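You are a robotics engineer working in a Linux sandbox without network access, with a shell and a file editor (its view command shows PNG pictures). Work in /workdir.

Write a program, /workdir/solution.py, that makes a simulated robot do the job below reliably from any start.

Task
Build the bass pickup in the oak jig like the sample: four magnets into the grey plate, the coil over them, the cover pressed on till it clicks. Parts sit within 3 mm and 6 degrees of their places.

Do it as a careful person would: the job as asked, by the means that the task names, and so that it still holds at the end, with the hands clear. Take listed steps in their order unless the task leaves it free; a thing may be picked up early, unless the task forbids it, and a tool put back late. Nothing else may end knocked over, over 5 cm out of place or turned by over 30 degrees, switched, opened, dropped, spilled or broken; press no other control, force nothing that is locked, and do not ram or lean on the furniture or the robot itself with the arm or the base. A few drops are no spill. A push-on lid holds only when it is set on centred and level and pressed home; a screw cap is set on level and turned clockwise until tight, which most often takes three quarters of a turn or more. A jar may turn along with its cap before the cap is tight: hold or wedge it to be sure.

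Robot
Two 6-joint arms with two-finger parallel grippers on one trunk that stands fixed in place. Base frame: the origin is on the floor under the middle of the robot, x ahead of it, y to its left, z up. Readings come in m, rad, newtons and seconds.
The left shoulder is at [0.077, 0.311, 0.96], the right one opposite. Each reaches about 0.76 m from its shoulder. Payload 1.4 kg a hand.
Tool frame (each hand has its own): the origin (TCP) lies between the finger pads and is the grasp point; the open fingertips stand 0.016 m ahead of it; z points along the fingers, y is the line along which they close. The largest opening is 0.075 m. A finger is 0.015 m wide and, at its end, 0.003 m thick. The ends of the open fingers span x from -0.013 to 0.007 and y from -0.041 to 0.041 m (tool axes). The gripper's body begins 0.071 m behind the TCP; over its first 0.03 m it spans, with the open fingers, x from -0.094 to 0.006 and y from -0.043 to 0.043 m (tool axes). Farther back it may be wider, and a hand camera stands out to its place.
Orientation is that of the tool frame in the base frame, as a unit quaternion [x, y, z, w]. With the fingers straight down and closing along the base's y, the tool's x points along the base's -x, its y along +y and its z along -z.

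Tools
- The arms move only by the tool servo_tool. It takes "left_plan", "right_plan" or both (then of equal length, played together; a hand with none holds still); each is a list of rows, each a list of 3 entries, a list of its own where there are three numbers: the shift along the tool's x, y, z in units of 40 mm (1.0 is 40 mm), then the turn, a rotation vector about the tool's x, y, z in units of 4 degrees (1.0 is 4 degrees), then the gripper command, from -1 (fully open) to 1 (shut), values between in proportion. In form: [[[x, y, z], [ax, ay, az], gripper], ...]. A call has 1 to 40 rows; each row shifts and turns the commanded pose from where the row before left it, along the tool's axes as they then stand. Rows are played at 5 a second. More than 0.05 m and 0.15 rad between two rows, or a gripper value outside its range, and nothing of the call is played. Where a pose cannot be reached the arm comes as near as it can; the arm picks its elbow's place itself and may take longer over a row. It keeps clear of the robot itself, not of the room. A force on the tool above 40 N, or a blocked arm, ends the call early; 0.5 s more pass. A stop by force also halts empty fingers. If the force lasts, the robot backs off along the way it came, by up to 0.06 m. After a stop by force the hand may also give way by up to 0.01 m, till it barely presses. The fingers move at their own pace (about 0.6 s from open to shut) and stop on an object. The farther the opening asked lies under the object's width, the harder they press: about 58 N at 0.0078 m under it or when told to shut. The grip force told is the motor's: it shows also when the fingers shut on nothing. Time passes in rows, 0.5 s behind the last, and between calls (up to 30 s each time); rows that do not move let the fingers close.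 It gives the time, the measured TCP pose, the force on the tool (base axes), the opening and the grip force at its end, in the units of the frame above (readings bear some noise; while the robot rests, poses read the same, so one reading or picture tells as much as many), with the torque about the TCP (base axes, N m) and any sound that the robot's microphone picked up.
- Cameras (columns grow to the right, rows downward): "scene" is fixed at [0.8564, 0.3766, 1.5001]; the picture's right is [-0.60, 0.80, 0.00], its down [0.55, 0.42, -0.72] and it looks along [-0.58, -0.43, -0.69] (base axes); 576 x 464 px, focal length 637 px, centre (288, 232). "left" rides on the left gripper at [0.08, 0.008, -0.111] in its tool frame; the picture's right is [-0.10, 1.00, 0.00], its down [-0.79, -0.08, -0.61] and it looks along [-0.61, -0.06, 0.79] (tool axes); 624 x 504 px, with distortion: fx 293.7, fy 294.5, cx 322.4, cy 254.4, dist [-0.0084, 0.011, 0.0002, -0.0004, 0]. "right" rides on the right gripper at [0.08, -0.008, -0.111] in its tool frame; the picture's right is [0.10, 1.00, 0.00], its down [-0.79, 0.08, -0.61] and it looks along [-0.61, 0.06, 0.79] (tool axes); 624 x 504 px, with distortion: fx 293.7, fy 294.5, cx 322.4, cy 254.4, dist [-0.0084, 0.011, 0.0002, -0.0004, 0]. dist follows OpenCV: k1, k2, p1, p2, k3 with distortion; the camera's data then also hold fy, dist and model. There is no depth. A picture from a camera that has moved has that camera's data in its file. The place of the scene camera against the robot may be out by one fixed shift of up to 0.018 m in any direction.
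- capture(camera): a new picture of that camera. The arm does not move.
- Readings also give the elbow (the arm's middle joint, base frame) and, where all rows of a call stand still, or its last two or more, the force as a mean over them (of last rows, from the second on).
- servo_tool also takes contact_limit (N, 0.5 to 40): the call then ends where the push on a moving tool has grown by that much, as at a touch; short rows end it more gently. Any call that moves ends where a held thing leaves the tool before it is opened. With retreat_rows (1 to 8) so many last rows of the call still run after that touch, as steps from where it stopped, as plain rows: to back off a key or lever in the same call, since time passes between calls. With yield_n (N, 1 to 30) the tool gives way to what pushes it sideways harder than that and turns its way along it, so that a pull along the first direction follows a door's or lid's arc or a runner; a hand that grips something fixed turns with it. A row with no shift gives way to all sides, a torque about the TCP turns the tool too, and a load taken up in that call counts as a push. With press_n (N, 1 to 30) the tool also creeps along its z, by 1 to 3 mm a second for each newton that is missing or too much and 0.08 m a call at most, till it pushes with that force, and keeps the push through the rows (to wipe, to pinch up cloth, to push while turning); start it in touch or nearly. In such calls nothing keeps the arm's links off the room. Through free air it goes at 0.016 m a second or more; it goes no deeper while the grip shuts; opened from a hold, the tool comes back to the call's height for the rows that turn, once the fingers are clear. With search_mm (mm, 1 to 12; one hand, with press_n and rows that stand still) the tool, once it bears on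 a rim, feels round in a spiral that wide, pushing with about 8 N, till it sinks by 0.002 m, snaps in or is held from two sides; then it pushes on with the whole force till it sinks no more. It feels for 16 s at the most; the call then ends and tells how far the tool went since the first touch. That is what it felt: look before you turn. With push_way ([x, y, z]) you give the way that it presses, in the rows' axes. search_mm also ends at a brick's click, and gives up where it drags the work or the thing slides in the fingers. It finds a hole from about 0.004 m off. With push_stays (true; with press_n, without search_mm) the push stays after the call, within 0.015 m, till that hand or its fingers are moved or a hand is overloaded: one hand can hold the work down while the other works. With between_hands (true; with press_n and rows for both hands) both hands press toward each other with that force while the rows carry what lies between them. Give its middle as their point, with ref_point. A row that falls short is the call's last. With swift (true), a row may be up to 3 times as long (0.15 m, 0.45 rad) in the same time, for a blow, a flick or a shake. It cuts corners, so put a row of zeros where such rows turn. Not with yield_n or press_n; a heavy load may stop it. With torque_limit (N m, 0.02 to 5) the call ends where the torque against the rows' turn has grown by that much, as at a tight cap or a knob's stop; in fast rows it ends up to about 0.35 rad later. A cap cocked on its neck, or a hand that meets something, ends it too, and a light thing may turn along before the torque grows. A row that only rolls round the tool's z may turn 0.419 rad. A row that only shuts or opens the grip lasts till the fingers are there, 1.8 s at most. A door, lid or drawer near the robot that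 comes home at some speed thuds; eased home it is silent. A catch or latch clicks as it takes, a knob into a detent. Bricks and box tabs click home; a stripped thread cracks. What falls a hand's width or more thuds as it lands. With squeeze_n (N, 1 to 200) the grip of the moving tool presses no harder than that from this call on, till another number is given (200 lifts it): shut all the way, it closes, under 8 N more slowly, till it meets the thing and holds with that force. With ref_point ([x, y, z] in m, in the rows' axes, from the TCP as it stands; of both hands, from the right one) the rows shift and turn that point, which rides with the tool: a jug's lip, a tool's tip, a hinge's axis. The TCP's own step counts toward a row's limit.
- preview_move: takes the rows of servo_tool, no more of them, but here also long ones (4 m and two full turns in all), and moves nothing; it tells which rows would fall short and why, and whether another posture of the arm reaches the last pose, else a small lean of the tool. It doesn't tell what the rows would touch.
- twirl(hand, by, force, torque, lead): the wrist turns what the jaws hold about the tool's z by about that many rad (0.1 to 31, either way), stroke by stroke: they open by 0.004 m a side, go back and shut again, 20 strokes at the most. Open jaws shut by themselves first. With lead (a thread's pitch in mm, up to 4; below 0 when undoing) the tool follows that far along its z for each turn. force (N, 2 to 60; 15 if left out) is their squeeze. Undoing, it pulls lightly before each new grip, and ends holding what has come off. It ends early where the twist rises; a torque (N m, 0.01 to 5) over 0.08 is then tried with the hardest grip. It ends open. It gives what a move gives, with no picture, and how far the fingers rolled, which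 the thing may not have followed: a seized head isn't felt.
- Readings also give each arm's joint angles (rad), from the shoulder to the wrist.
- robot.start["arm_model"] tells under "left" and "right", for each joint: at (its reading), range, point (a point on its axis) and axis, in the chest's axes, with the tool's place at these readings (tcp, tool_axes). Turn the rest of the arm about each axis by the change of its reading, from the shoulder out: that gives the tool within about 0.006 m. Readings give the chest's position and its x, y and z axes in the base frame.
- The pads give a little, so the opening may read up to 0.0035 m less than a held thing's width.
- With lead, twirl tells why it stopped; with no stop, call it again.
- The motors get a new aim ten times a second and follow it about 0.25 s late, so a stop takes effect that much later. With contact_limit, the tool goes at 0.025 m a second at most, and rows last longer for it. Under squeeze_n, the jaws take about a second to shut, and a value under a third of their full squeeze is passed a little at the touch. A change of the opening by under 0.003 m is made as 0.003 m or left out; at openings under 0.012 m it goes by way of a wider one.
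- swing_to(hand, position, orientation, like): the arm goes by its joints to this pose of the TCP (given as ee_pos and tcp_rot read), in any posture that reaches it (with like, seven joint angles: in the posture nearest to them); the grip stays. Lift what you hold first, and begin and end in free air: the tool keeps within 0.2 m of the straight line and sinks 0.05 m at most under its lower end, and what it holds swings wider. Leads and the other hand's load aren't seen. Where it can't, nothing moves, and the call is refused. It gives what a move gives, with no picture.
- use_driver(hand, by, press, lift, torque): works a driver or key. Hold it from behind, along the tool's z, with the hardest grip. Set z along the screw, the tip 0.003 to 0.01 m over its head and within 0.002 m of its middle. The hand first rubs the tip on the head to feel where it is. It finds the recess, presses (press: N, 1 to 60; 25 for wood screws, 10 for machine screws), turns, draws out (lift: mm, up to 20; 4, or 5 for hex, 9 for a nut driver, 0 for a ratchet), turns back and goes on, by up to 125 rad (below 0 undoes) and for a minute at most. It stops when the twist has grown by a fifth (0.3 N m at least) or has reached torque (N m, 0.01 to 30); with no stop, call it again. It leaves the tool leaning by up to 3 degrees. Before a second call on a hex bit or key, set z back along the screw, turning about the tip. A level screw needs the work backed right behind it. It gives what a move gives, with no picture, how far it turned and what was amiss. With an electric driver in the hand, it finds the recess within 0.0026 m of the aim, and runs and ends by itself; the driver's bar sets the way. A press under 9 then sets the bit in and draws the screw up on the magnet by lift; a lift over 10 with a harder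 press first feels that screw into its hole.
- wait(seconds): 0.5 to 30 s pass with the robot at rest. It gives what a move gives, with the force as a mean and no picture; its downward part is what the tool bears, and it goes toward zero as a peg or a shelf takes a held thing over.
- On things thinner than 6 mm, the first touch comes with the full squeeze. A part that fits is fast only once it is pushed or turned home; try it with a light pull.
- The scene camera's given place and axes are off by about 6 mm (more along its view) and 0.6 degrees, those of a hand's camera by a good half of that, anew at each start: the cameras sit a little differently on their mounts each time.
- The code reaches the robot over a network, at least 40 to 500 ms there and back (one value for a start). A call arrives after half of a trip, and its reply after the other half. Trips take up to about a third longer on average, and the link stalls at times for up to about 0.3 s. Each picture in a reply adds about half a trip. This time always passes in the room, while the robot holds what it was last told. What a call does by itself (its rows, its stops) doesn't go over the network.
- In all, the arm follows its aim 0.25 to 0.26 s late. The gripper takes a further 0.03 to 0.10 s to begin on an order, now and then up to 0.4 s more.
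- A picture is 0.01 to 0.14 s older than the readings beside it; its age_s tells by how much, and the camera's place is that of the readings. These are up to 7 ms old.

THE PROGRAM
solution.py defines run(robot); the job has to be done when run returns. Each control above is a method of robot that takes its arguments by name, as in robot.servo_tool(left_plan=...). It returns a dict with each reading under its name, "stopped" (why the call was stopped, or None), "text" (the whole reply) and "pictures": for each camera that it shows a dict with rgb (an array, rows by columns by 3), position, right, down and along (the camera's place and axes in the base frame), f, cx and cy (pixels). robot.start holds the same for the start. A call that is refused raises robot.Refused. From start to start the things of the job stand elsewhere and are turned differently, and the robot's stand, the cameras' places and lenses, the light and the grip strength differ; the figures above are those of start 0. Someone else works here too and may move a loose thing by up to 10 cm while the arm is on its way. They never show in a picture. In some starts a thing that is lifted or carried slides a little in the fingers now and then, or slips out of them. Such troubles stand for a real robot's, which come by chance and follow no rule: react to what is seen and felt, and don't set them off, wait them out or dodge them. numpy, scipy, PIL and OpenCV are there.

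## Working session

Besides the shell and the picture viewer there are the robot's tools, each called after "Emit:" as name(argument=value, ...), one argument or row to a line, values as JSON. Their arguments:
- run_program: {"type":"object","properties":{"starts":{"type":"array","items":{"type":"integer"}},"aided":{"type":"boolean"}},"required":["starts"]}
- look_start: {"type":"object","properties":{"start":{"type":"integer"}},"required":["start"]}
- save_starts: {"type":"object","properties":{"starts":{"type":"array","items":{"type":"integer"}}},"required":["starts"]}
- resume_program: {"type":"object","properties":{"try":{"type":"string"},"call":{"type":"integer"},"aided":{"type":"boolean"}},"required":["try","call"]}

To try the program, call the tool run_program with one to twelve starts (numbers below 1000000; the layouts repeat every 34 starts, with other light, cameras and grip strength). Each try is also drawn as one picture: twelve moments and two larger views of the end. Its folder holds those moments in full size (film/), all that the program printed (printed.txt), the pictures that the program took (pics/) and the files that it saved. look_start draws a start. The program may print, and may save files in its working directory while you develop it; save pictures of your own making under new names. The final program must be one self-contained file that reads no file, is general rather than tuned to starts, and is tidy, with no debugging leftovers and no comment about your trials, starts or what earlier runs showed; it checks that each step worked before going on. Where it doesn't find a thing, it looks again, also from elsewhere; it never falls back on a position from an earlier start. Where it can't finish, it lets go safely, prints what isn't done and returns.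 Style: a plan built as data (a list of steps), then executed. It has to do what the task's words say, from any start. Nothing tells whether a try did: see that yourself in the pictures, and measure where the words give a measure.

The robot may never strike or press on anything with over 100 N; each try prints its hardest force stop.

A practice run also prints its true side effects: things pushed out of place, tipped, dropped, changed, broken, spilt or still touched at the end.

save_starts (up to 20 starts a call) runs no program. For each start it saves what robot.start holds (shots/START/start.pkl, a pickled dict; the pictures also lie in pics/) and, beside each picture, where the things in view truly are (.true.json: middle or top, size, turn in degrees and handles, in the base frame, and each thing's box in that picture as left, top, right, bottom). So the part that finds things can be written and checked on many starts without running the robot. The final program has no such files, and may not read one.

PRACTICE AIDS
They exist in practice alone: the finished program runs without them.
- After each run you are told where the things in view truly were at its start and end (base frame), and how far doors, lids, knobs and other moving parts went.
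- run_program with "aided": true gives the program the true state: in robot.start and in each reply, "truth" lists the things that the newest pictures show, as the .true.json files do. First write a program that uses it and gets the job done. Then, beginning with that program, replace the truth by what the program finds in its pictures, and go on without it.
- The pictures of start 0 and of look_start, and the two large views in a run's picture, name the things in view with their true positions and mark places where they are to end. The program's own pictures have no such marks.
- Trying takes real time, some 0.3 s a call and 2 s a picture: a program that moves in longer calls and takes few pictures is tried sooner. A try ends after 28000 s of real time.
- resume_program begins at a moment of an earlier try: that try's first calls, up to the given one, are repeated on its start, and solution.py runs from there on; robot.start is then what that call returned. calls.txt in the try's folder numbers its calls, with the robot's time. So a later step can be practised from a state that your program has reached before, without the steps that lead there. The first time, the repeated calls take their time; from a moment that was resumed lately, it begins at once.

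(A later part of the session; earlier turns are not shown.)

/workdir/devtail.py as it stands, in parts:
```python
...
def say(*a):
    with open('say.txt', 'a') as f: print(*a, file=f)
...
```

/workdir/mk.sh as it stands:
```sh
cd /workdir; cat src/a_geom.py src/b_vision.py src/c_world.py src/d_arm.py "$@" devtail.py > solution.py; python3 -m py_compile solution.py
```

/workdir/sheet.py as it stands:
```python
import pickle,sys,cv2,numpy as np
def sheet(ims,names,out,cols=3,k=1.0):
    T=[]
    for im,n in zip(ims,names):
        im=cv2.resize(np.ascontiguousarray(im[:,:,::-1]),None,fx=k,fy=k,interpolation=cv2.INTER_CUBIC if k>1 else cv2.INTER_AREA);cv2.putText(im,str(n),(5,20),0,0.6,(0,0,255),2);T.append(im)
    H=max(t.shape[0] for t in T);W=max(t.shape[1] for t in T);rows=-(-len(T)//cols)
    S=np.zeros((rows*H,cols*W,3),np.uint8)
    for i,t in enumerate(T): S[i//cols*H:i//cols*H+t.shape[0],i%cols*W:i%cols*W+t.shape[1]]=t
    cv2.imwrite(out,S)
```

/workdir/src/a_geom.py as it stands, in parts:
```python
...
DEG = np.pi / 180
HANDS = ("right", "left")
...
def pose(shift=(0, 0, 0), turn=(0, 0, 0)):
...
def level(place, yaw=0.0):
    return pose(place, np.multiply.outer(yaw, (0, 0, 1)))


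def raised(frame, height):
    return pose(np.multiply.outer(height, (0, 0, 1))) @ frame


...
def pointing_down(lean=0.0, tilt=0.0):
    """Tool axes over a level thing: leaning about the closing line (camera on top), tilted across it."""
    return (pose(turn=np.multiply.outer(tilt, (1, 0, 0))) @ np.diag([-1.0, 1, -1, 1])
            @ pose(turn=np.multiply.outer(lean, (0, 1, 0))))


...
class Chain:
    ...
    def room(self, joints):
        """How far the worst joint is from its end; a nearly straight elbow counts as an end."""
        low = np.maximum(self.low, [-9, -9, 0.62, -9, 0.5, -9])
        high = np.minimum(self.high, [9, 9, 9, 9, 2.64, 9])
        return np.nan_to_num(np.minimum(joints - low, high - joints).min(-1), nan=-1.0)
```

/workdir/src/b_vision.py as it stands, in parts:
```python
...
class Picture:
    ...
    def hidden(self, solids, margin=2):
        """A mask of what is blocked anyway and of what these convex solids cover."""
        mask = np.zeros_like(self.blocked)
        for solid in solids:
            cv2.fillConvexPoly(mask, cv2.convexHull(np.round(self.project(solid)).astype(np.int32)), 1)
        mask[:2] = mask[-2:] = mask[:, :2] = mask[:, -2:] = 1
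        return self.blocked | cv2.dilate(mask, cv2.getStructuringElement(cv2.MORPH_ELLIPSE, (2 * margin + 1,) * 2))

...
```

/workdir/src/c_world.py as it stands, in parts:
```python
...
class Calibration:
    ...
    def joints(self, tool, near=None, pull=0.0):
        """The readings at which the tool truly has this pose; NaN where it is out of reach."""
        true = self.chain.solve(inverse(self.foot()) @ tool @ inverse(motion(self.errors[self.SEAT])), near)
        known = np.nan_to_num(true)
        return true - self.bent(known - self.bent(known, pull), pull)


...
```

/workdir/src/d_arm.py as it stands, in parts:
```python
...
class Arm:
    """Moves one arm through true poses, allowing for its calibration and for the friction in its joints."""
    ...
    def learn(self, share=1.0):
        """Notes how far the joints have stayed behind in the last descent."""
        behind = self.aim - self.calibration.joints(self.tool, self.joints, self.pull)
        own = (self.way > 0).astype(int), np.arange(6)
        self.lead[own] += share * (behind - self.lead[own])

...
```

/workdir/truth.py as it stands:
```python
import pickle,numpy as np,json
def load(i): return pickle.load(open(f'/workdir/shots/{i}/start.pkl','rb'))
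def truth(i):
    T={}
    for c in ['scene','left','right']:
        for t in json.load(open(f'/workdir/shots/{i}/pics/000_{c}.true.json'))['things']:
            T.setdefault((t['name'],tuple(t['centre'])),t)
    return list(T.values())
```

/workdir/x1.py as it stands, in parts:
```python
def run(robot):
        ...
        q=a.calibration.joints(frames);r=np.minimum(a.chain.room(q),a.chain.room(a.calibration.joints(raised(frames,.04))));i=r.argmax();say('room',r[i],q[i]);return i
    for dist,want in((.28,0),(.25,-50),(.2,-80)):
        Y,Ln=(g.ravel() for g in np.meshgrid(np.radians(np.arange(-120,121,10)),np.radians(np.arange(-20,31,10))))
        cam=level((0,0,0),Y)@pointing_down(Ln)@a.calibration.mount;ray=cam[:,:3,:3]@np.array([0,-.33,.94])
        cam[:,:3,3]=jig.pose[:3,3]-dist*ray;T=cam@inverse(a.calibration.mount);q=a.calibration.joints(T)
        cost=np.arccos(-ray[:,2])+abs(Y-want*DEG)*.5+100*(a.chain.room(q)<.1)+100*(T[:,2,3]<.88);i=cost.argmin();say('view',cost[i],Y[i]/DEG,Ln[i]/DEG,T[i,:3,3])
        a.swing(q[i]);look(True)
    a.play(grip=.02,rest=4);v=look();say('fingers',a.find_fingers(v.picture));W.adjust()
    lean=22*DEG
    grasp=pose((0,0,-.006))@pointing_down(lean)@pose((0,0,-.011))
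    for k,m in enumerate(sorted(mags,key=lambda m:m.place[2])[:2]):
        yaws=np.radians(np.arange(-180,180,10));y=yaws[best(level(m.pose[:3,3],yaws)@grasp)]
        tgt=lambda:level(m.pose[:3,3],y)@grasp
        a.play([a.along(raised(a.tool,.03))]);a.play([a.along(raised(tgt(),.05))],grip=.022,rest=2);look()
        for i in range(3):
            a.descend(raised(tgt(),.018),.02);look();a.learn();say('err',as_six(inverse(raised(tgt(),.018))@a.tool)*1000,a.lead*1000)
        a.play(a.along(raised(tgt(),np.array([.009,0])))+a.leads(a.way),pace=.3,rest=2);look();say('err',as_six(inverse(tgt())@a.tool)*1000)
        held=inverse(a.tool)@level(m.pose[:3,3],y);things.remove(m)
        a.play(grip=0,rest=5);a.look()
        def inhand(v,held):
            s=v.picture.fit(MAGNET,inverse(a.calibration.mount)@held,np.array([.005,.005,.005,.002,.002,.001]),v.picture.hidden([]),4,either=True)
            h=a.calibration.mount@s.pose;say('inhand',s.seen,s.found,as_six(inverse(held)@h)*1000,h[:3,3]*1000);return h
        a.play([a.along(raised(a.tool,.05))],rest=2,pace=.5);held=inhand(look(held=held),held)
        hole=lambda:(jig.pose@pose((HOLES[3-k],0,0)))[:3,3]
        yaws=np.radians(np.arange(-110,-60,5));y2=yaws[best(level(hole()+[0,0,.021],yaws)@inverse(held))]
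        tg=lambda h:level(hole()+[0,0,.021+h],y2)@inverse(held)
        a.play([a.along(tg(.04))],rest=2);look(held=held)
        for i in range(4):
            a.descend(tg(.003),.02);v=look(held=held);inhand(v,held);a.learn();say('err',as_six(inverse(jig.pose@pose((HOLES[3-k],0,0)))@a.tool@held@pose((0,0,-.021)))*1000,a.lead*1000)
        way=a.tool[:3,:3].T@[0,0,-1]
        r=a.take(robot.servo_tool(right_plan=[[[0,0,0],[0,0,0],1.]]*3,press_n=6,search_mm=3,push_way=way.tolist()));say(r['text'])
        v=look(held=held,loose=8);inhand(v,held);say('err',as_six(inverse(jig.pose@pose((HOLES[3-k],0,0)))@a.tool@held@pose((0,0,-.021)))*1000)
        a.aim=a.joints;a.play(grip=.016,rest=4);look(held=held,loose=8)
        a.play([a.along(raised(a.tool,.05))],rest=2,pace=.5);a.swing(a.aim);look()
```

```bash
cd /workdir; cat > shots.py <<'EOF'
import pickle,sys
from sheet import sheet
# usage: shots.py run out cols k crop(l,t,r,b) calls...
st,L=pickle.load(open(f'runs/{sys.argv[1]}/log.pkl','rb'))
l,t,r,b=map(int,sys.argv[5].split(','));idx=[int(x) for x in sys.argv[6:]] or [i+1 for i,x in enumerate(L) if x[0]=='capture']
sheet([list(L[i-1][2]['pictures'].values())[0]['rgb'][t:b,l:r] for i in idx],idx,'view/'+sys.argv[2]+'.png',int(sys.argv[3]),float(sys.argv[4]))
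EOF
python3 shots.py 010_start0 a 4 2.6 235,140,385,290 21 23 25 27 29 32 35 38 41 43 45 48
```

```text
(no output)
```

View /workdir/view/a.png

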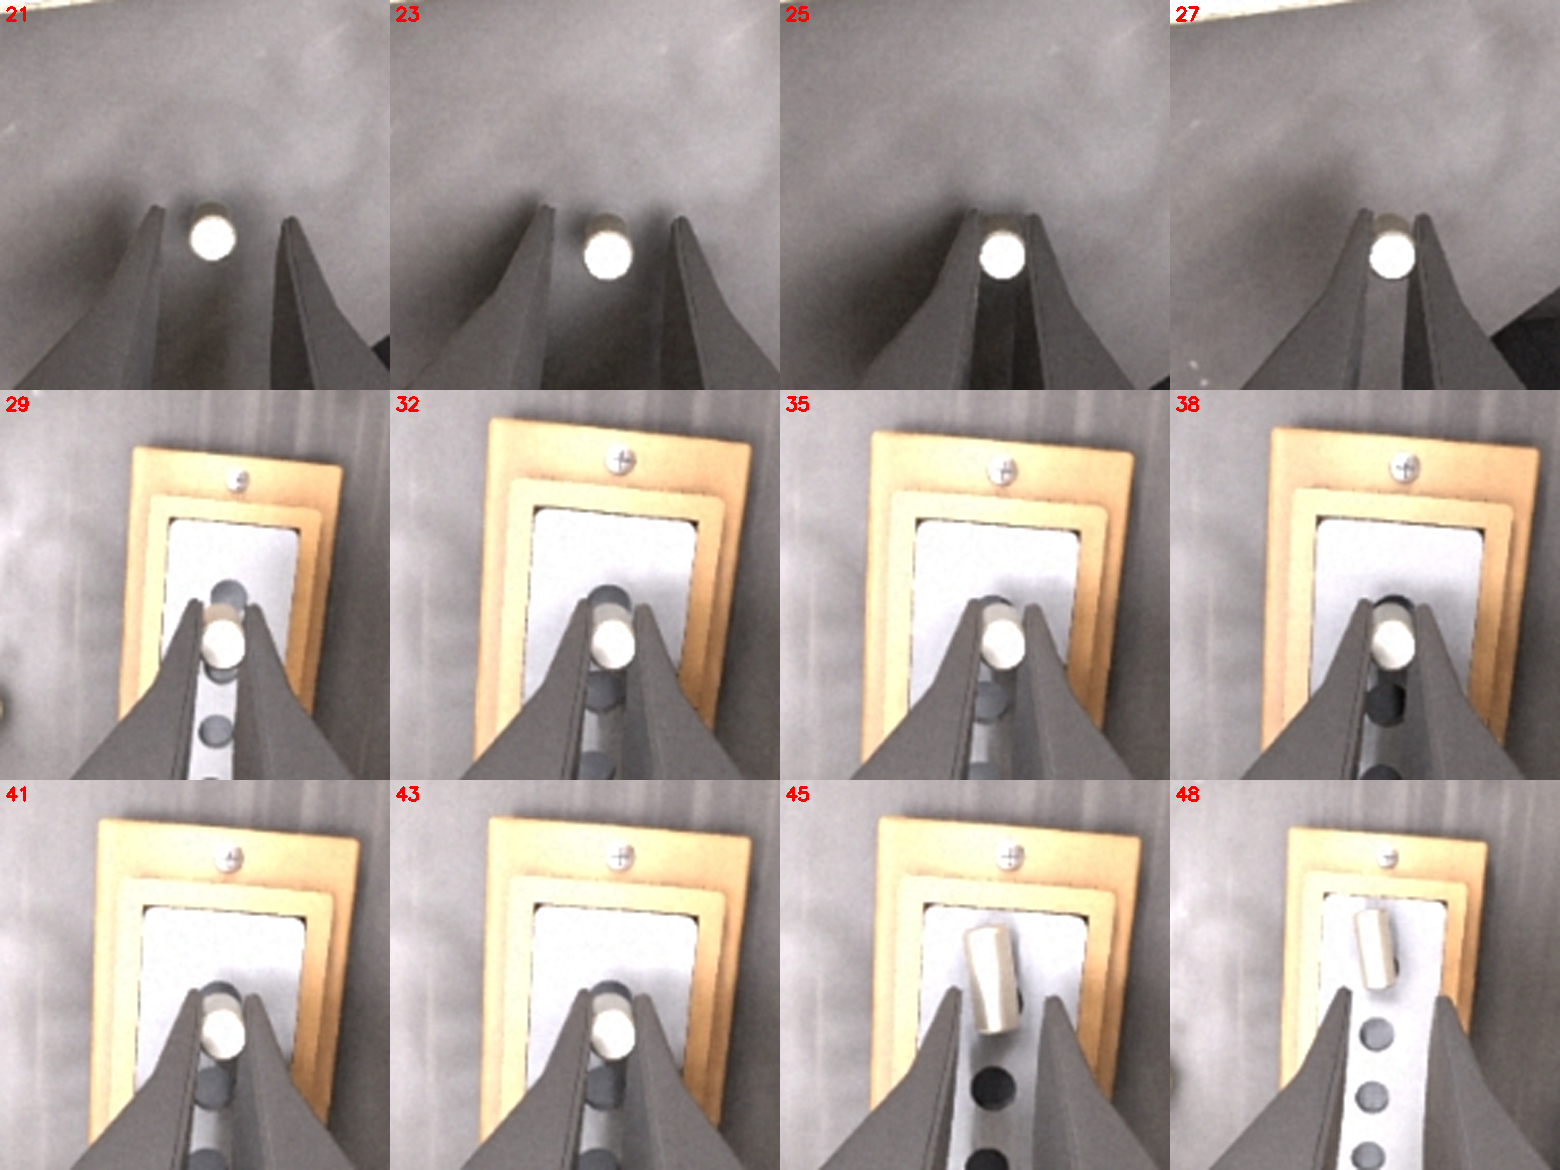

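```bash
cd /workdir; cat > t3.py <<'EOF'
exec(''.join(open('src/'+f).read() for f in ('a_geom.py','b_vision.py','c_world.py','d_arm.py')))
from truth import *
np.set_printoptions(precision=2,suppress=True,linewidth=220)
class R: pass
r=R();r.start=load(0);A={h:Arm(r,h) for h in HANDS}
P=sorted({tuple(t['centre'][:2]) for i in range(34) for t in truth(i) if 'plate' in t['name']})
from collections import Counter
print(Counter(tuple(t['centre'][:2]) for i in range(34) for t in truth(i) if 'plate' in t['name']))
leans=np.arange(-40,41,10)
print('leans',leans)
for p in [(.485,0),(.535,-.1),(.535,-.05),(.535,0),(.585,-.1),(.585,-.05),(.585,0)]:
  for tilt in (0,5,10):
    out=[]
    for yaw in(-90,90):
      a=A['right'];tl=tilt*DEG*(1 if yaw<0 else -1)
      T=level((*p,.84),yaw*DEG)@pointing_down(leans*DEG,tl+0*leans)@pose((0,0,-.011))
      q=a.calibration.joints(T);q2=a.calibration.joints(raised(T,.025))
      rm=np.minimum(a.chain.room(q),a.chain.room(q2));out.append((rm,q[rm.argmax()],T[0,0,2]))
    print(p,tilt,'-90',out[0][0][4:],out[0][1],'  +90',out[1][0][:6],out[1][1],round(out[0][2],2))
EOF
python3 t3.py
```

```text
Counter({(0.485, -0.1): 6, (0.535, -0.05): 4, (0.535, 0.05): 4, (0.485, -0.15): 3, (0.535, 0.0): 2, (0.435, -0.05): 2, (0.585, -0.05): 2, (0.485, 0.05): 2, (0.535, -0.15): 1, (0.435, 0.0): 1, (0.585, -0.1): 1, (0.585, 0.05): 1, (0.585, -0.15): 1, (0.535, -0.1): 1, (0.435, 0.05): 1, (0.435, -0.1): 1})
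leans [-40 -30 -20 -10   0  10  20  30  40]
(0.485, 0) 0 -90 [-0.05 -0.01  0.03  0.05  0.05] [0.34 0.8  1.49 0.54 0.92 2.01]   +90 [ 0.46  0.39  0.09 -1.   -1.   -1.  ] [ 0.48  0.8   1.28  0.68  0.96 -0.98] 0.0
(0.485, 0) 5 -90 [-0.07 -0.02  0.02  0.05  0.05] [0.35 0.76 1.59 0.41 0.95 2.01]   +90 [ 0.51  0.56  0.33 -0.03 -1.   -1.  ] [ 0.55  0.79  1.24  0.73  1.17 -0.97] 0.07
(0.485, 0) 10 -90 [-0.08 -0.02  0.02  0.05  0.06] [0.36 0.72 1.67 0.29 0.98 2.  ]   +90 [ 0.55  0.7   0.51  0.24 -1.   -1.  ] [ 0.56  0.72  1.38  0.58  1.22 -0.98] 0.13
(0.535, -0.1) 0 -90 [0.02 0.23 0.27 0.31 0.35] [0.11 0.95 1.21 0.87 0.88 1.71]   +90 [ 0.39  0.24  0.03 -1.   -1.   -1.  ] [ 0.25  0.9   1.08  0.94  0.9  -1.25] 0.0
(0.535, -0.1) 5 -90 [0.16 0.22 0.27 0.31 0.34] [0.11 0.89 1.33 0.72 0.89 1.71]   +90 [ 0.42  0.46  0.31  0.09 -1.   -1.  ] [ 0.31  0.84  1.15  0.88  1.1  -1.22] 0.07
(0.535, -0.1) 10 -90 [0.16 0.22 0.27 0.31 0.34] [0.11 0.84 1.44 0.57 0.9  1.71]   +90 [ 0.44  0.63  0.51  0.35  0.12 -1.  ] [ 0.32  0.75  1.31  0.71  1.13 -1.22] 0.13
(0.535, -0.05) 0 -90 [-1.    0.05  0.17  0.2   0.21] [0.21 0.96 1.19 0.79 0.89 1.84]   +90 [ 0.3   0.06 -1.   -1.   -1.   -1.  ] [ 0.34  0.95  0.99  0.9   0.92 -1.13] 0.0
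(0.535, -0.05) 5 -90 [0.07 0.12 0.16 0.2  0.21] [0.22 0.9  1.31 0.64 0.91 1.84]   +90 [ 0.45  0.32  0.07 -1.   -1.   -1.  ] [ 0.35  0.85  1.17  0.73  0.95 -1.13] 0.07
(0.535, -0.05) 10 -90 [0.06 0.12 0.16 0.2  0.22] [0.22 0.85 1.42 0.5  0.93 1.84]   +90 [ 0.48  0.51  0.33  0.06 -1.   -1.  ] [ 0.42  0.82  1.2   0.72  1.17 -1.12] 0.13
(0.535, 0) 0 -90 [-1.   -1.    0.07  0.09  0.09] [0.31 1.   1.13 0.74 0.91 1.97]   +90 [ 0.13 -1.   -1.   -1.   -1.   -1.  ] [ 0.43  1.03  0.84  0.91  0.95 -1.03] 0.0
(0.535, 0) 5 -90 [-1.    0.03  0.07  0.09  0.1 ] [0.32 0.94 1.25 0.6  0.94 1.96]   +90 [ 0.35  0.09 -1.   -1.   -1.   -1.  ] [ 0.44  0.93  1.04  0.73  0.99 -1.03] 0.07
(0.535, 0) 10 -90 [-0.03  0.03  0.07  0.09  0.1 ] [0.32 0.89 1.36 0.46 0.97 1.96]   +90 [ 0.53  0.33  0.03 -1.   -1.   -1.  ] [ 0.46  0.85  1.2   0.57  1.03 -1.04] 0.13
(0.585, -0.1) 0 -90 [-1.   -1.   -1.   -0.42 -0.06] [0.1  1.24 0.63 1.16 0.88 1.7 ]   +90 [-1. -1. -1. -1. -1. -1.] [nan nan nan nan nan nan] 0.0
(0.585, -0.1) 5 -90 [-1.   -1.   -0.01  0.13  0.2 ] [0.1  1.13 0.87 0.95 0.89 1.7 ]   +90 [ 0.03 -0.39 -1.   -1.   -1.   -1.  ] [ 0.23  1.07  0.75  1.02  0.91 -1.28] 0.07
(0.585, -0.1) 10 -90 [-0.07  0.15  0.27  0.33  0.36] [0.1  1.04 1.04 0.77 0.89 1.7 ]   +90 [ 0.31  0.17 -0.06 -1.   -1.   -1.  ] [ 0.24  0.95  1.    0.81  0.94 -1.28] 0.13
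(0.585, -0.05) 0 -90 [-1.  -1.  -1.  -1.  -0.1] [0.19 1.26 0.6  1.1  0.89 1.82]   +90 [-1. -1. -1. -1. -1. -1.] [nan nan nan nan nan nan] 0.0
(0.585, -0.05) 5 -90 [-1.   -1.   -0.31  0.04  0.18] [0.2  1.14 0.84 0.89 0.91 1.82]   +90 [-0.17 -1.   -1.   -1.   -1.   -1.  ] [ 0.32  1.15  0.61  1.02  0.94 -1.17] 0.07
(0.585, -0.05) 10 -90 [-1.   -0.09  0.15  0.22  0.24] [0.2  1.06 1.02 0.71 0.92 1.82]   +90 [ 0.2  -0.05 -1.   -1.   -1.   -1.  ] [ 0.33  1.01  0.9   0.79  0.97 -1.17] 0.13
(0.585, 0) 0 -90 [-1. -1. -1. -1. -1.] [nan nan nan nan nan nan]   +90 [-1. -1. -1. -1. -1. -1.] [nan nan nan nan nan nan] 0.0
(0.585, 0) 5 -90 [-1.   -1.   -1.   -0.23  0.07] [0.29 1.19 0.75 0.86 0.93 1.93]   +90 [-1. -1. -1. -1. -1. -1.] [nan nan nan nan nan nan] 0.07
(0.585, 0) 10 -90 [-1.   -1.   -0.11  0.13  0.13] [0.29 1.1  0.94 0.68 0.96 1.93]   +90 [-0.02 -1.   -1.   -1.   -1.   -1.  ] [ 0.42  1.11  0.7   0.83  1.01 -1.08] 0.13
```

```bash
cd /workdir; python3 - <<'EOF'
s=open('x1.py').read()
s=s.replace("lean=22*DEG","lean=-15*DEG").replace("np.arange(-110,-60,5)","np.arange(-30,91,5)").replace("key=lambda m:m.place[2])[:2]","key=lambda m:m.place[2])[:3]")
s=s.replace("v.picture.hidden([]),4,either=True","0*v.picture.blocked,4,either=True")
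s=s.replace("for i in range(4):","for i in range(2):").replace("for i in range(3):","for i in range(1):").replace("a.learn()","a.learn(.7)")
s=s.replace("say(r['text'])","say([x for x in r['text'].split('\\n') if not x.startswith(('left','right_','chest'))])")
open('x1.py','w').write(s)
EOF
sh mk.sh x1.py
```

```text
(no output)
```

Emit:
run_program(
  starts=[0],
  aided=true,
)

```text
start 0: the program ran to its end; ended at 25 s after 21 calls; force stops 0; side effects: bp pole1 is still touched; picture: runs/011_start0/film.png
truly, at the start (base frame, m): copper coil middle [0.442, -0.042, 0.806], turned 60.0 degrees; rod magnet middle [0.544, 0.148, 0.81], turned -148.0 degrees; rod magnet middle [0.378, -0.026, 0.81], turned 38.0 degrees; rod magnet middle [0.403, 0.044, 0.81], turned -91.0 degrees; rod magnet middle [0.557, 0.098, 0.81], turned -76.0 degrees; black pickup cover middle [0.447, 0.182, 0.808], turned -73.0 degrees; mounted sample pickup middle [0.53, -0.15, 0.814], turned -90.0 degrees; grey bobbin plate middle [0.535, 0.0, 0.817], turned -90.0 degrees; ink pad lid middle [0.635, -0.065, 0.814], turned to -0.0 degrees (shut 0.0, open 115.0); black ink pad middle [0.637, -0.065, 0.806], turned -90.0 degrees
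truly, at the end (base frame, m): copper coil middle [0.442, -0.042, 0.806], turned 60.0 degrees; rod magnet middle [0.544, 0.148, 0.81], turned -148.0 degrees; rod magnet middle [0.377, -0.031, 0.849], turned 38.0 degrees; rod magnet middle [0.403, 0.044, 0.81], turned -91.0 degrees; rod magnet middle [0.557, 0.098, 0.81], turned -76.0 degrees; black pickup cover middle [0.447, 0.182, 0.808], turned -73.0 degrees; grey bobbin plate middle [0.535, 0.0, 0.817], turned -90.0 degrees; mounted sample pickup middle [0.53, -0.15, 0.814], turned -90.0 degrees; ink pad lid middle [0.635, -0.065, 0.814], turned to -0.0 degrees (shut 0.0, open 115.0); black ink pad middle [0.637, -0.065, 0.806], turned -90.0 degrees; rubber stamp middle [0.65, 0.04, 0.839], turned -90.0 degrees; mahogany offcut middle [0.73, -0.19, 0.822], turned -90.0 degrees; maple finish sample middle [0.72, 0.22, 0.806], turned -86.0 degrees; sanding block middle [0.81, -0.06, 0.815], turned 0.0 degrees; open wax tin middle [0.81, 0.05, 0.81], turned -105.0 degrees
truly, parts that move: ink pad lid turns from 0 (shut) to 115 (open) degrees: -0 at the start, -0 to -0 on the way, -0 at the end
Traceback (most recent call last):
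  File "solution.py", line 723, in run
    try: _run(tap)
         ~~~~^^^^^
  File "solution.py", line 690, in run
    a.play([a.along(tg(.04))],rest=2);look(held=held)
            ~~~~~~~^^^^^^^^^
  File "solution.py", line 580, in along
    raise Trouble(f"the {self.hand} arm cannot reach that far")
<run_path>.Trouble: the right arm cannot reach that far
```

```bash
cd /workdir; grep -v '^   magnet' runs/011_start0/say.txt | cut -c1-330 | tail -n +14
```

```text
   #8 t=7.8 servo r 4  [0.5357, -0.0405, 0.8933] F [-10.1, -2.2, -2.0] op 0.0197 0.0 
   #9 capture right
   jig seen 0.96 found 0.98 True dc 32.3 [-20.69  -6.63   3.14  -0.16   2.98  -1.96] [1585.31  524.45   11.94]
fingers True
room 0.8162271548143196 [0.73 0.58 1.68 0.58 1.61 0.03]
   #10 t=9.2 servo r 2  [0.5349, -0.0411, 0.9243] F [-15.4, -5.5, -3.9] op 0.0197 0.0 
   #11 t=14.3 servo r 22  [0.3755, -0.0238, 0.8715] F [4.2, 3.8, -0.3] op 0.0227 0.0 
   #12 capture right
   #13 t=15.8 servo r 2  [0.3797, -0.0233, 0.8723] F [2.6, 3.7, -1.2] op 0.0227 0.1 
   #14 t=18.1 servo r 8  [0.3758, -0.0241, 0.8418] F [0.3, -0.5, 2.3] op 0.0227 0.1 
   #15 capture right
err [ 2.8   9.94 -1.13  4.97 -2.83  3.25] [[ -5.   -18.   -17.   -10.65 -12.    -8.  ]
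 [  4.72  17.3    7.18  15.     7.68   8.47]]
   #16 t=20.0 servo r 4  [0.3775, -0.0218, 0.8271] F [0.6, 0.4, 2.0] op 0.0227 0.0 
   #17 capture right
err [-2.91  7.45 10.28  1.93 -2.36  1.36]
   #18 t=22.2 servo r 5  [0.3775, -0.0218, 0.827] F [0.9, -0.7, 2.0] op 0.008 58.3 
   #19 capture right
   #20 t=24.4 servo r 6  [0.3755, -0.0256, 0.8667] F [-0.4, 0.0, -2.9] op 0.008 58.3 
   #21 capture right
   jig seen 0.51 found 0.86 True dc 7.2 [ 9.59  3.38  2.45 -0.53  1.72 -2.25] [1577.72  524.83   11.88]
inhand 1.0 0.375 [-0.22  0.02 -0.    0.07 -1.66  0.01] [-3.57  0.73  3.83]
room -1.0 [nan nan nan nan nan nan]
Traceback (most recent call last):
  File "solution.py", line 723, in run
    try: _run(tap)
         ~~~~^^^^^
  File "solution.py", line 690, in run
    a.play([a.along(tg(.04))],rest=2);look(held=held)
            ~~~~~~~^^^^^^^^^
  File "solution.py", line 580, in along
    raise Trouble(f"the {self.hand} arm cannot reach that far")
<run_path>.Trouble: the right arm cannot reach that far
```

```bash
cd /workdir; cat > t3.py <<'EOF'
exec(''.join(open('src/'+f).read() for f in ('a_geom.py','b_vision.py','c_world.py','d_arm.py')))
from truth import *
np.set_printoptions(precision=2,suppress=True,linewidth=220)
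class R: pass
r=R();r.start=load(0);A={h:Arm(r,h) for h in HANDS};a=A['right']
leans=np.arange(-45,41,10);yaws=np.arange(-120,121,10)
print('leans',leans)
for p in [(.3,-.1),(.38,0),(.38,.1),(.435,0),(.485,-.1),(.485,.03),(.535,-.07),(.535,-.02),(.535,.03),(.585,-.12),(.585,-.02),(.6,0.0)]:
      Y,Ln=np.meshgrid(yaws*DEG,leans*DEG)
      T=level((*p,.835),Y)@pointing_down(Ln)@pose((0,0,-.011))
      q=a.calibration.joints(T);q2=a.calibration.joints(raised(T,.03))
      rm=np.minimum(a.chain.room(q),a.chain.room(q2))
      print(p,rm.max(1),yaws[rm.argmax(1)])
for i in range(34):
    t=truth(i);pl=[x for x in t if 'plate' in x['name']][0]['centre']
    print(i,pl[:2],[tuple(x['centre'][:2]) for x in t if x['name']=='rod magnet'],[(x['name'][:6],*x['centre'][:2],x['yaw']) for x in t if x['name'] in('copper coil','black pickup cover')])
EOF
python3 t3.py
```

```text
leans [-45 -35 -25 -15  -5   5  15  25  35]
(0.3, -0.1) [0.46 0.62 0.77 0.89 0.67 0.61 0.61 0.64 0.49] [  0   0  70  40  40 -50 -60 -60 -50]
(0.38, 0) [0.86 1.03 0.99 0.7  0.39 0.39 0.46 0.52 0.46] [ 30  40  40  40  50 -60 -60 -60 -60]
(0.38, 0.1) [ 1.05  0.92  0.61  0.17 -0.02  0.17  0.28  0.32  0.37] [ 50  50  50  50 -70 -60 -60 -60 -60]
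(0.435, 0) [1.05 1.06 0.83 0.5  0.22 0.28 0.34 0.39 0.45] [ 40  40  40  40 -60 -70 -70 -70 -70]
(0.485, -0.1) [1.   1.01 0.89 0.58 0.27 0.35 0.41 0.47 0.46] [ 30  30  30  30 120 -80 -80 -80 -80]
(0.485, 0.03) [ 1.04  0.76  0.39 -1.   -1.   -0.08  0.15  0.18  0.21] [  40   40   40 -120 -120  -90  -80  -80  -80]
(0.535, -0.07) [ 1.01  0.83  0.48 -0.1  -0.46  0.    0.19  0.23  0.26] [  30   30   30   30 -120  -90  -90  -90  -90]
(0.535, -0.02) [ 0.96  0.67  0.25 -1.   -1.   -0.22  0.03  0.12  0.14] [  30   30   30 -120 -120 -100  -90  -90  -90]
(0.535, 0.03) [ 0.79  0.45 -0.26 -1.   -1.   -1.   -0.19  0.03  0.03] [  30   30   30 -120 -120 -120 -100  -90  -90]
(0.585, -0.12) [ 0.94  0.64  0.21 -1.   -1.   -0.29 -0.07  0.15  0.17] [  20   20   20 -120 -120 -120 -110 -100 -100]
(0.585, -0.02) [ 0.68  0.28 -1.   -1.   -1.   -1.   -0.45 -0.09 -0.05] [  30   30 -120 -120 -120 -120 -120 -100 -100]
(0.6, 0.0) [ 0.5  -0.05 -1.   -1.   -1.   -1.   -1.   -0.28 -0.08] [  30   30 -120 -120 -120 -120 -120 -110 -100]
0 [0.535, 0.0] [(0.544, 0.148), (0.378, -0.026), (0.403, 0.044), (0.557, 0.098)] [('copper', 0.442, -0.042, 60.0), ('black ', 0.447, 0.182, -73.0)]
1 [0.485, -0.15] [(0.474, 0.018), (0.433, 0.078), (0.306, -0.097), (0.428, -0.118)] [('copper', 0.396, -0.198, -103.0), ('black ', 0.373, -0.086, 102.0)]
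2 [0.535, 0.0] [(0.484, 0.166), (0.422, 0.052), (0.396, -0.105), (0.419, -0.047)] [('copper', 0.556, 0.178, 14.0), ('black ', 0.413, 0.147, 40.0)]
3 [0.535, -0.05] [(0.419, 0.13), (0.372, 0.097), (0.409, -0.002), (0.443, -0.241)] [('copper', 0.566, 0.171, 83.0), ('black ', 0.442, -0.045, -172.0)]
4 [0.435, -0.05] [(0.313, 0.065), (0.373, -0.177), (0.496, -0.029), (0.363, -0.123)] [('copper', 0.458, 0.086, 154.0), ('black ', 0.342, -0.019, 86.0)]
5 [0.535, -0.15] [(0.466, -0.205), (0.372, -0.03), (0.581, 0.008), (0.421, -0.066)] [('copper', 0.404, -0.144, 63.0), ('black ', 0.521, -0.045, -163.0)]
6 [0.535, 0.05] [(0.503, 0.139), (0.459, 0.137), (0.423, -0.065), (0.435, -0.131)] [('copper', 0.436, 0.044, -115.0), ('black ', 0.442, 0.256, -123.0)]
7 [0.535, -0.05] [(0.398, -0.072), (0.478, -0.05), (0.436, -0.072), (0.365, 0.028)] [('copper', 0.383, -0.114, -2.0), ('black ', 0.498, 0.144, 174.0)]
8 [0.535, -0.05] [(0.524, 0.043), (0.397, 0.037), (0.509, 0.206), (0.401, 0.108)] [('copper', 0.498, 0.141, 48.0), ('black ', 0.408, -0.064, 63.0)]
9 [0.535, 0.05] [(0.404, -0.062), (0.464, -0.081), (0.588, 0.142), (0.466, 0.174)] [('copper', 0.543, 0.237, -154.0), ('black ', 0.423, 0.06, 60.0)]
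10 [0.585, -0.05] [(0.491, -0.13), (0.513, 0.151), (0.482, 0.011), (0.542, 0.184)] [('copper', 0.496, -0.058, -82.0), ('black ', 0.46, 0.128, -97.0)]
11 [0.485, -0.1] [(0.466, 0.167), (0.37, 0.103), (0.321, 0.122), (0.406, -0.213)] [('copper', 0.361, -0.045, -68.0), ('black ', 0.352, -0.225, 95.0)]
12 [0.535, -0.05] [(0.472, 0.011), (0.441, -0.102), (0.462, -0.043), (0.471, 0.063)] [('copper', 0.415, -0.199, 61.0), ('black ', 0.521, 0.112, -170.0)]
13 [0.485, -0.1] [(0.374, -0.023), (0.44, 0.001), (0.393, -0.19), (0.495, -0.013)] [('copper', 0.394, -0.102, -118.0), ('black ', 0.384, 0.072, 23.0)]
14 [0.485, -0.1] [(0.359, -0.181), (0.356, 0.041), (0.336, -0.151), (0.397, -0.051)] [('copper', 0.466, 0.069, -87.0), ('black ', 0.364, 0.158, -44.0)]
15 [0.535, 0.05] [(0.43, 0.196), (0.439, -0.056), (0.546, 0.17), (0.49, 0.135)] [('copper', 0.498, 0.3, 28.0), ('black ', 0.464, 0.063, -84.0)]
16 [0.485, -0.1] [(0.372, -0.06), (0.376, -0.132), (0.396, 0.114), (0.423, -0.222)] [('copper', 0.421, -0.126, 94.0), ('black ', 0.471, 0.08, 27.0)]
17 [0.435, 0.0] [(0.497, 0.023), (0.353, -0.036), (0.355, -0.004), (0.396, -0.044)] [('copper', 0.448, 0.169, -119.0), ('black ', 0.328, -0.148, 151.0)]Traceback (most recent call last):
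  File "/workdir/t3.py", line 15, in <module>
    t=truth(i);pl=[x for x in t if 'plate' in x['name']][0]['centre']
                  ~~~~~~~~~~~~~~~~~~~~~~~~~~~~~~~~~~~~~~^^^
IndexError: list index out of range
```

```bash
cd /workdir; cat > t4.py <<'EOF'
exec(''.join(open('src/'+f).read() for f in ('a_geom.py','b_vision.py','c_world.py','d_arm.py')))
import pickle
from sheet import sheet
st,L,M=pickle.load(open('runs/008_start29/log.pkl','rb'))
ims=[];N=[]
for n,h,r,cp in L:
    if n.startswith('side'):
        ims.append(cp['pictures'][h]['rgb'][:370]);N.append(n)
ims.append(cv2.imread('runs/011_start0/film.png')[:370,:624,::-1]);N.append('film')
sheet(ims,N,'view/a.png',3,1)
EOF
python3 t4.py; ls runs/011_start0/film runs/010_start0/film
```

```text
runs/010_start0/film:
00_0s.png
01_5s.png
02_17s.png
03_23s.png
04_29s.png
05_36s.png
06_44s.png
07_49s.png
08_56s.png
09_73s.png
10_78s.png
11_78s.png

runs/011_start0/film:
00_0s.png
01_0s.png
02_5s.png
03_5s.png
04_5s.png
05_14s.png
06_14s.png
07_20s.png
08_20s.png
09_20s.png
10_25s.png
11_25s.png
```

View /workdir/view/a.png

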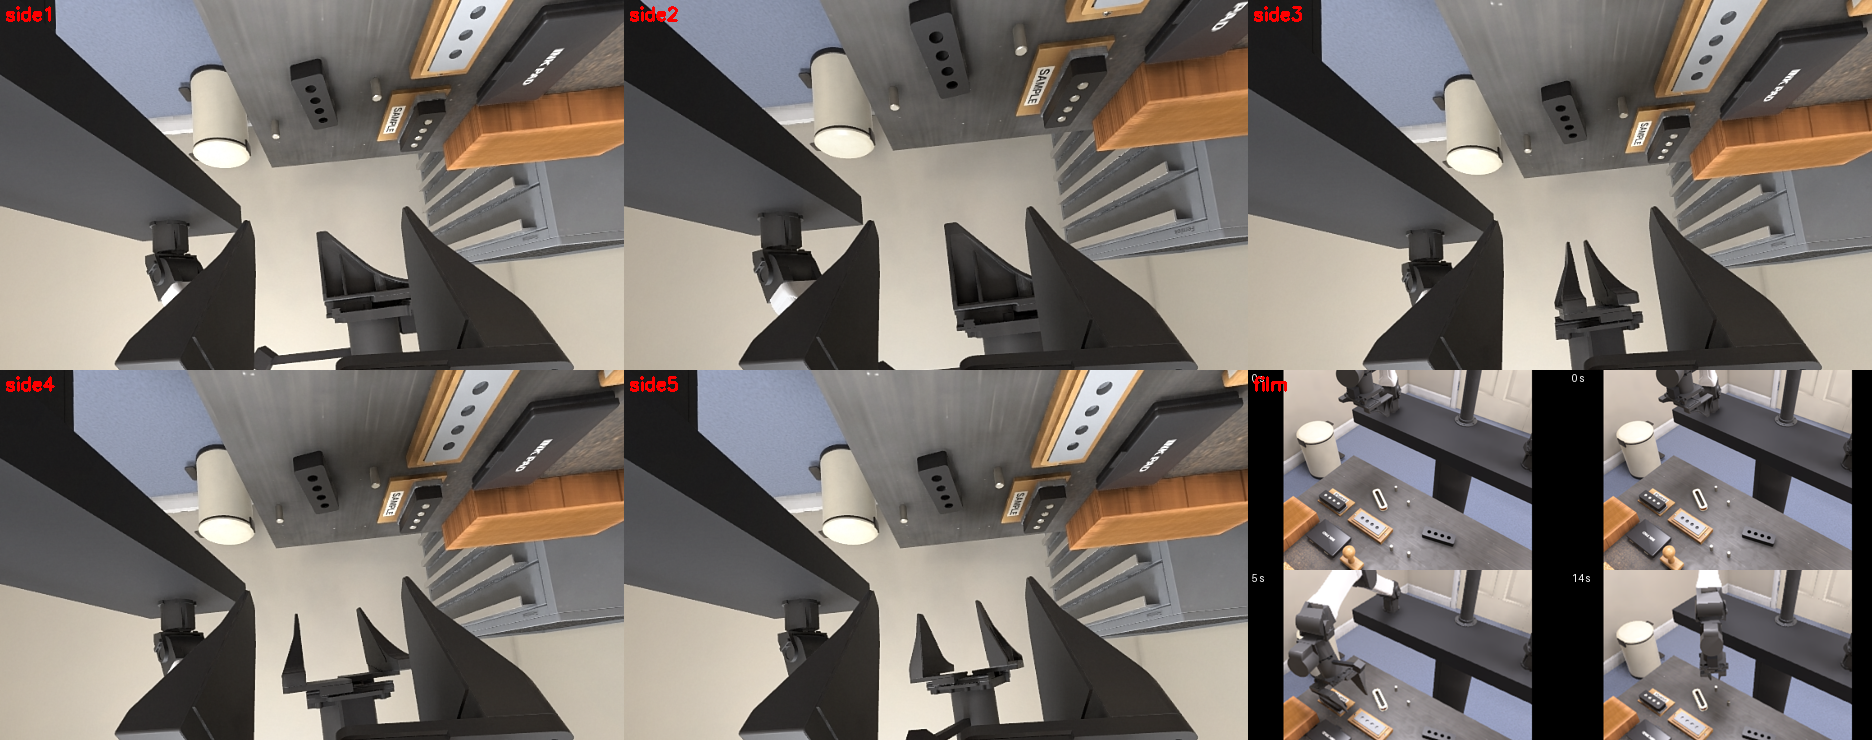

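View /workdir/runs/010_start0/film.png

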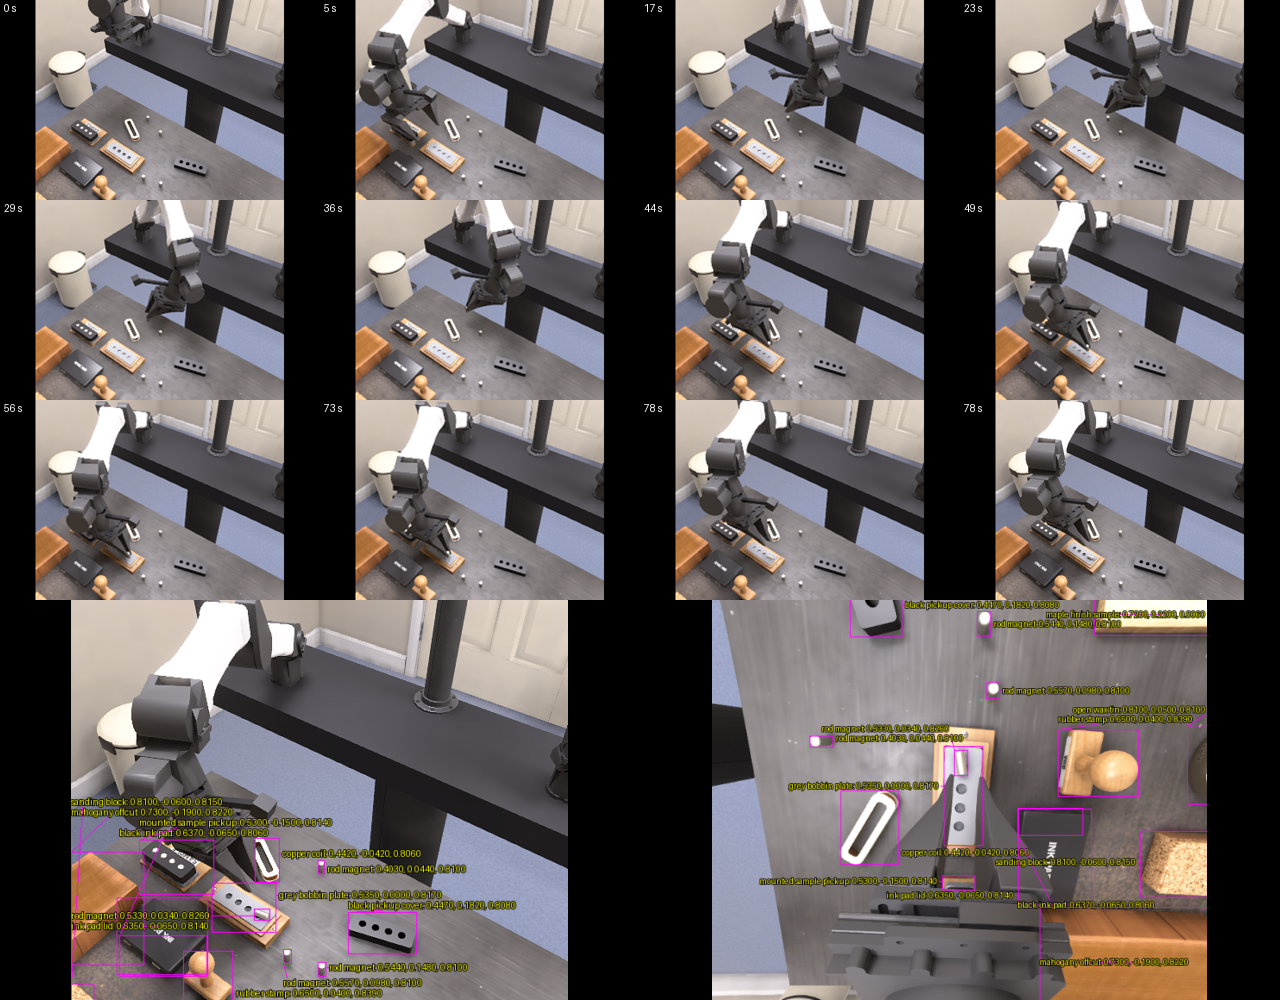

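```bash
cd /workdir; sed -i 's/lean=-15\*DEG/lean=-33*DEG/' x1.py; sed -i 's/a.play(\[a.along(raised(a.tool,.03))\]);a.play/a.play/' x1.py; sh mk.sh x1.py
```

```text
(no output)
```

Emit:
run_program(
  starts=[0],
  aided=true,
)

```text
start 0: the program ran to its end; ended at 105 s after 61 calls; force stops 0; side effects: none; picture: runs/012_start0/film.png
truly, at the start (base frame, m): copper coil middle [0.442, -0.042, 0.806], turned 60.0 degrees; rod magnet middle [0.544, 0.148, 0.81], turned -148.0 degrees; rod magnet middle [0.378, -0.026, 0.81], turned 38.0 degrees; rod magnet middle [0.403, 0.044, 0.81], turned -91.0 degrees; rod magnet middle [0.557, 0.098, 0.81], turned -76.0 degrees; black pickup cover middle [0.447, 0.182, 0.808], turned -73.0 degrees; mounted sample pickup middle [0.53, -0.15, 0.814], turned -90.0 degrees; grey bobbin plate middle [0.535, 0.0, 0.817], turned -90.0 degrees; ink pad lid middle [0.635, -0.065, 0.814], turned to -0.0 degrees (shut 0.0, open 115.0); black ink pad middle [0.637, -0.065, 0.806], turned -90.0 degrees
truly, at the end (base frame, m): copper coil middle [0.442, -0.042, 0.806], turned 60.0 degrees; rod magnet middle [0.544, 0.148, 0.81], turned -148.0 degrees; rod magnet middle [0.534, 0.031, 0.827], turned 14.0 degrees; rod magnet middle [0.536, 0.009, 0.826], turned -101.0 degrees; rod magnet middle [0.557, 0.098, 0.81], turned -76.0 degrees; black pickup cover middle [0.447, 0.182, 0.808], turned -73.0 degrees; grey bobbin plate middle [0.535, -0.001, 0.817], turned -90.0 degrees; rubber stamp middle [0.65, 0.04, 0.839], turned -90.0 degrees; ink pad lid middle [0.635, -0.065, 0.814], turned to -0.0 degrees (shut 0.0, open 115.0); black ink pad middle [0.637, -0.065, 0.806], turned -90.0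 degrees; mounted sample pickup middle [0.53, -0.15, 0.814], turned -90.0 degrees; mahogany offcut middle [0.73, -0.19, 0.822], turned -90.0 degrees; open wax tin middle [0.81, 0.05, 0.81], turned -105.0 degrees; sanding block middle [0.81, -0.06, 0.815], turned 0.0 degrees; maple finish sample middle [0.72, 0.22, 0.806], turned -86.0 degrees; white index card middle [0.68, 0.36, 0.8], turned -90.0 degrees
truly, parts that move: ink pad lid turns from 0 (shut) to 115 (open) degrees: -0 at the start, -0 to -0 on the way, -0 at the end
Traceback (most recent call last):
  File "solution.py", line 723, in run
    try: _run(tap)
         ~~~~^^^^^
  File "solution.py", line 677, in run
    a.play([a.along(raised(tgt(),.05))],grip=.022,rest=2);look()
            ~~~~~~~^^^^^^^^^^^^^^^^^^^
  File "solution.py", line 580, in along
    raise Trouble(f"the {self.hand} arm cannot reach that far")
<run_path>.Trouble: the right arm cannot reach that far
```

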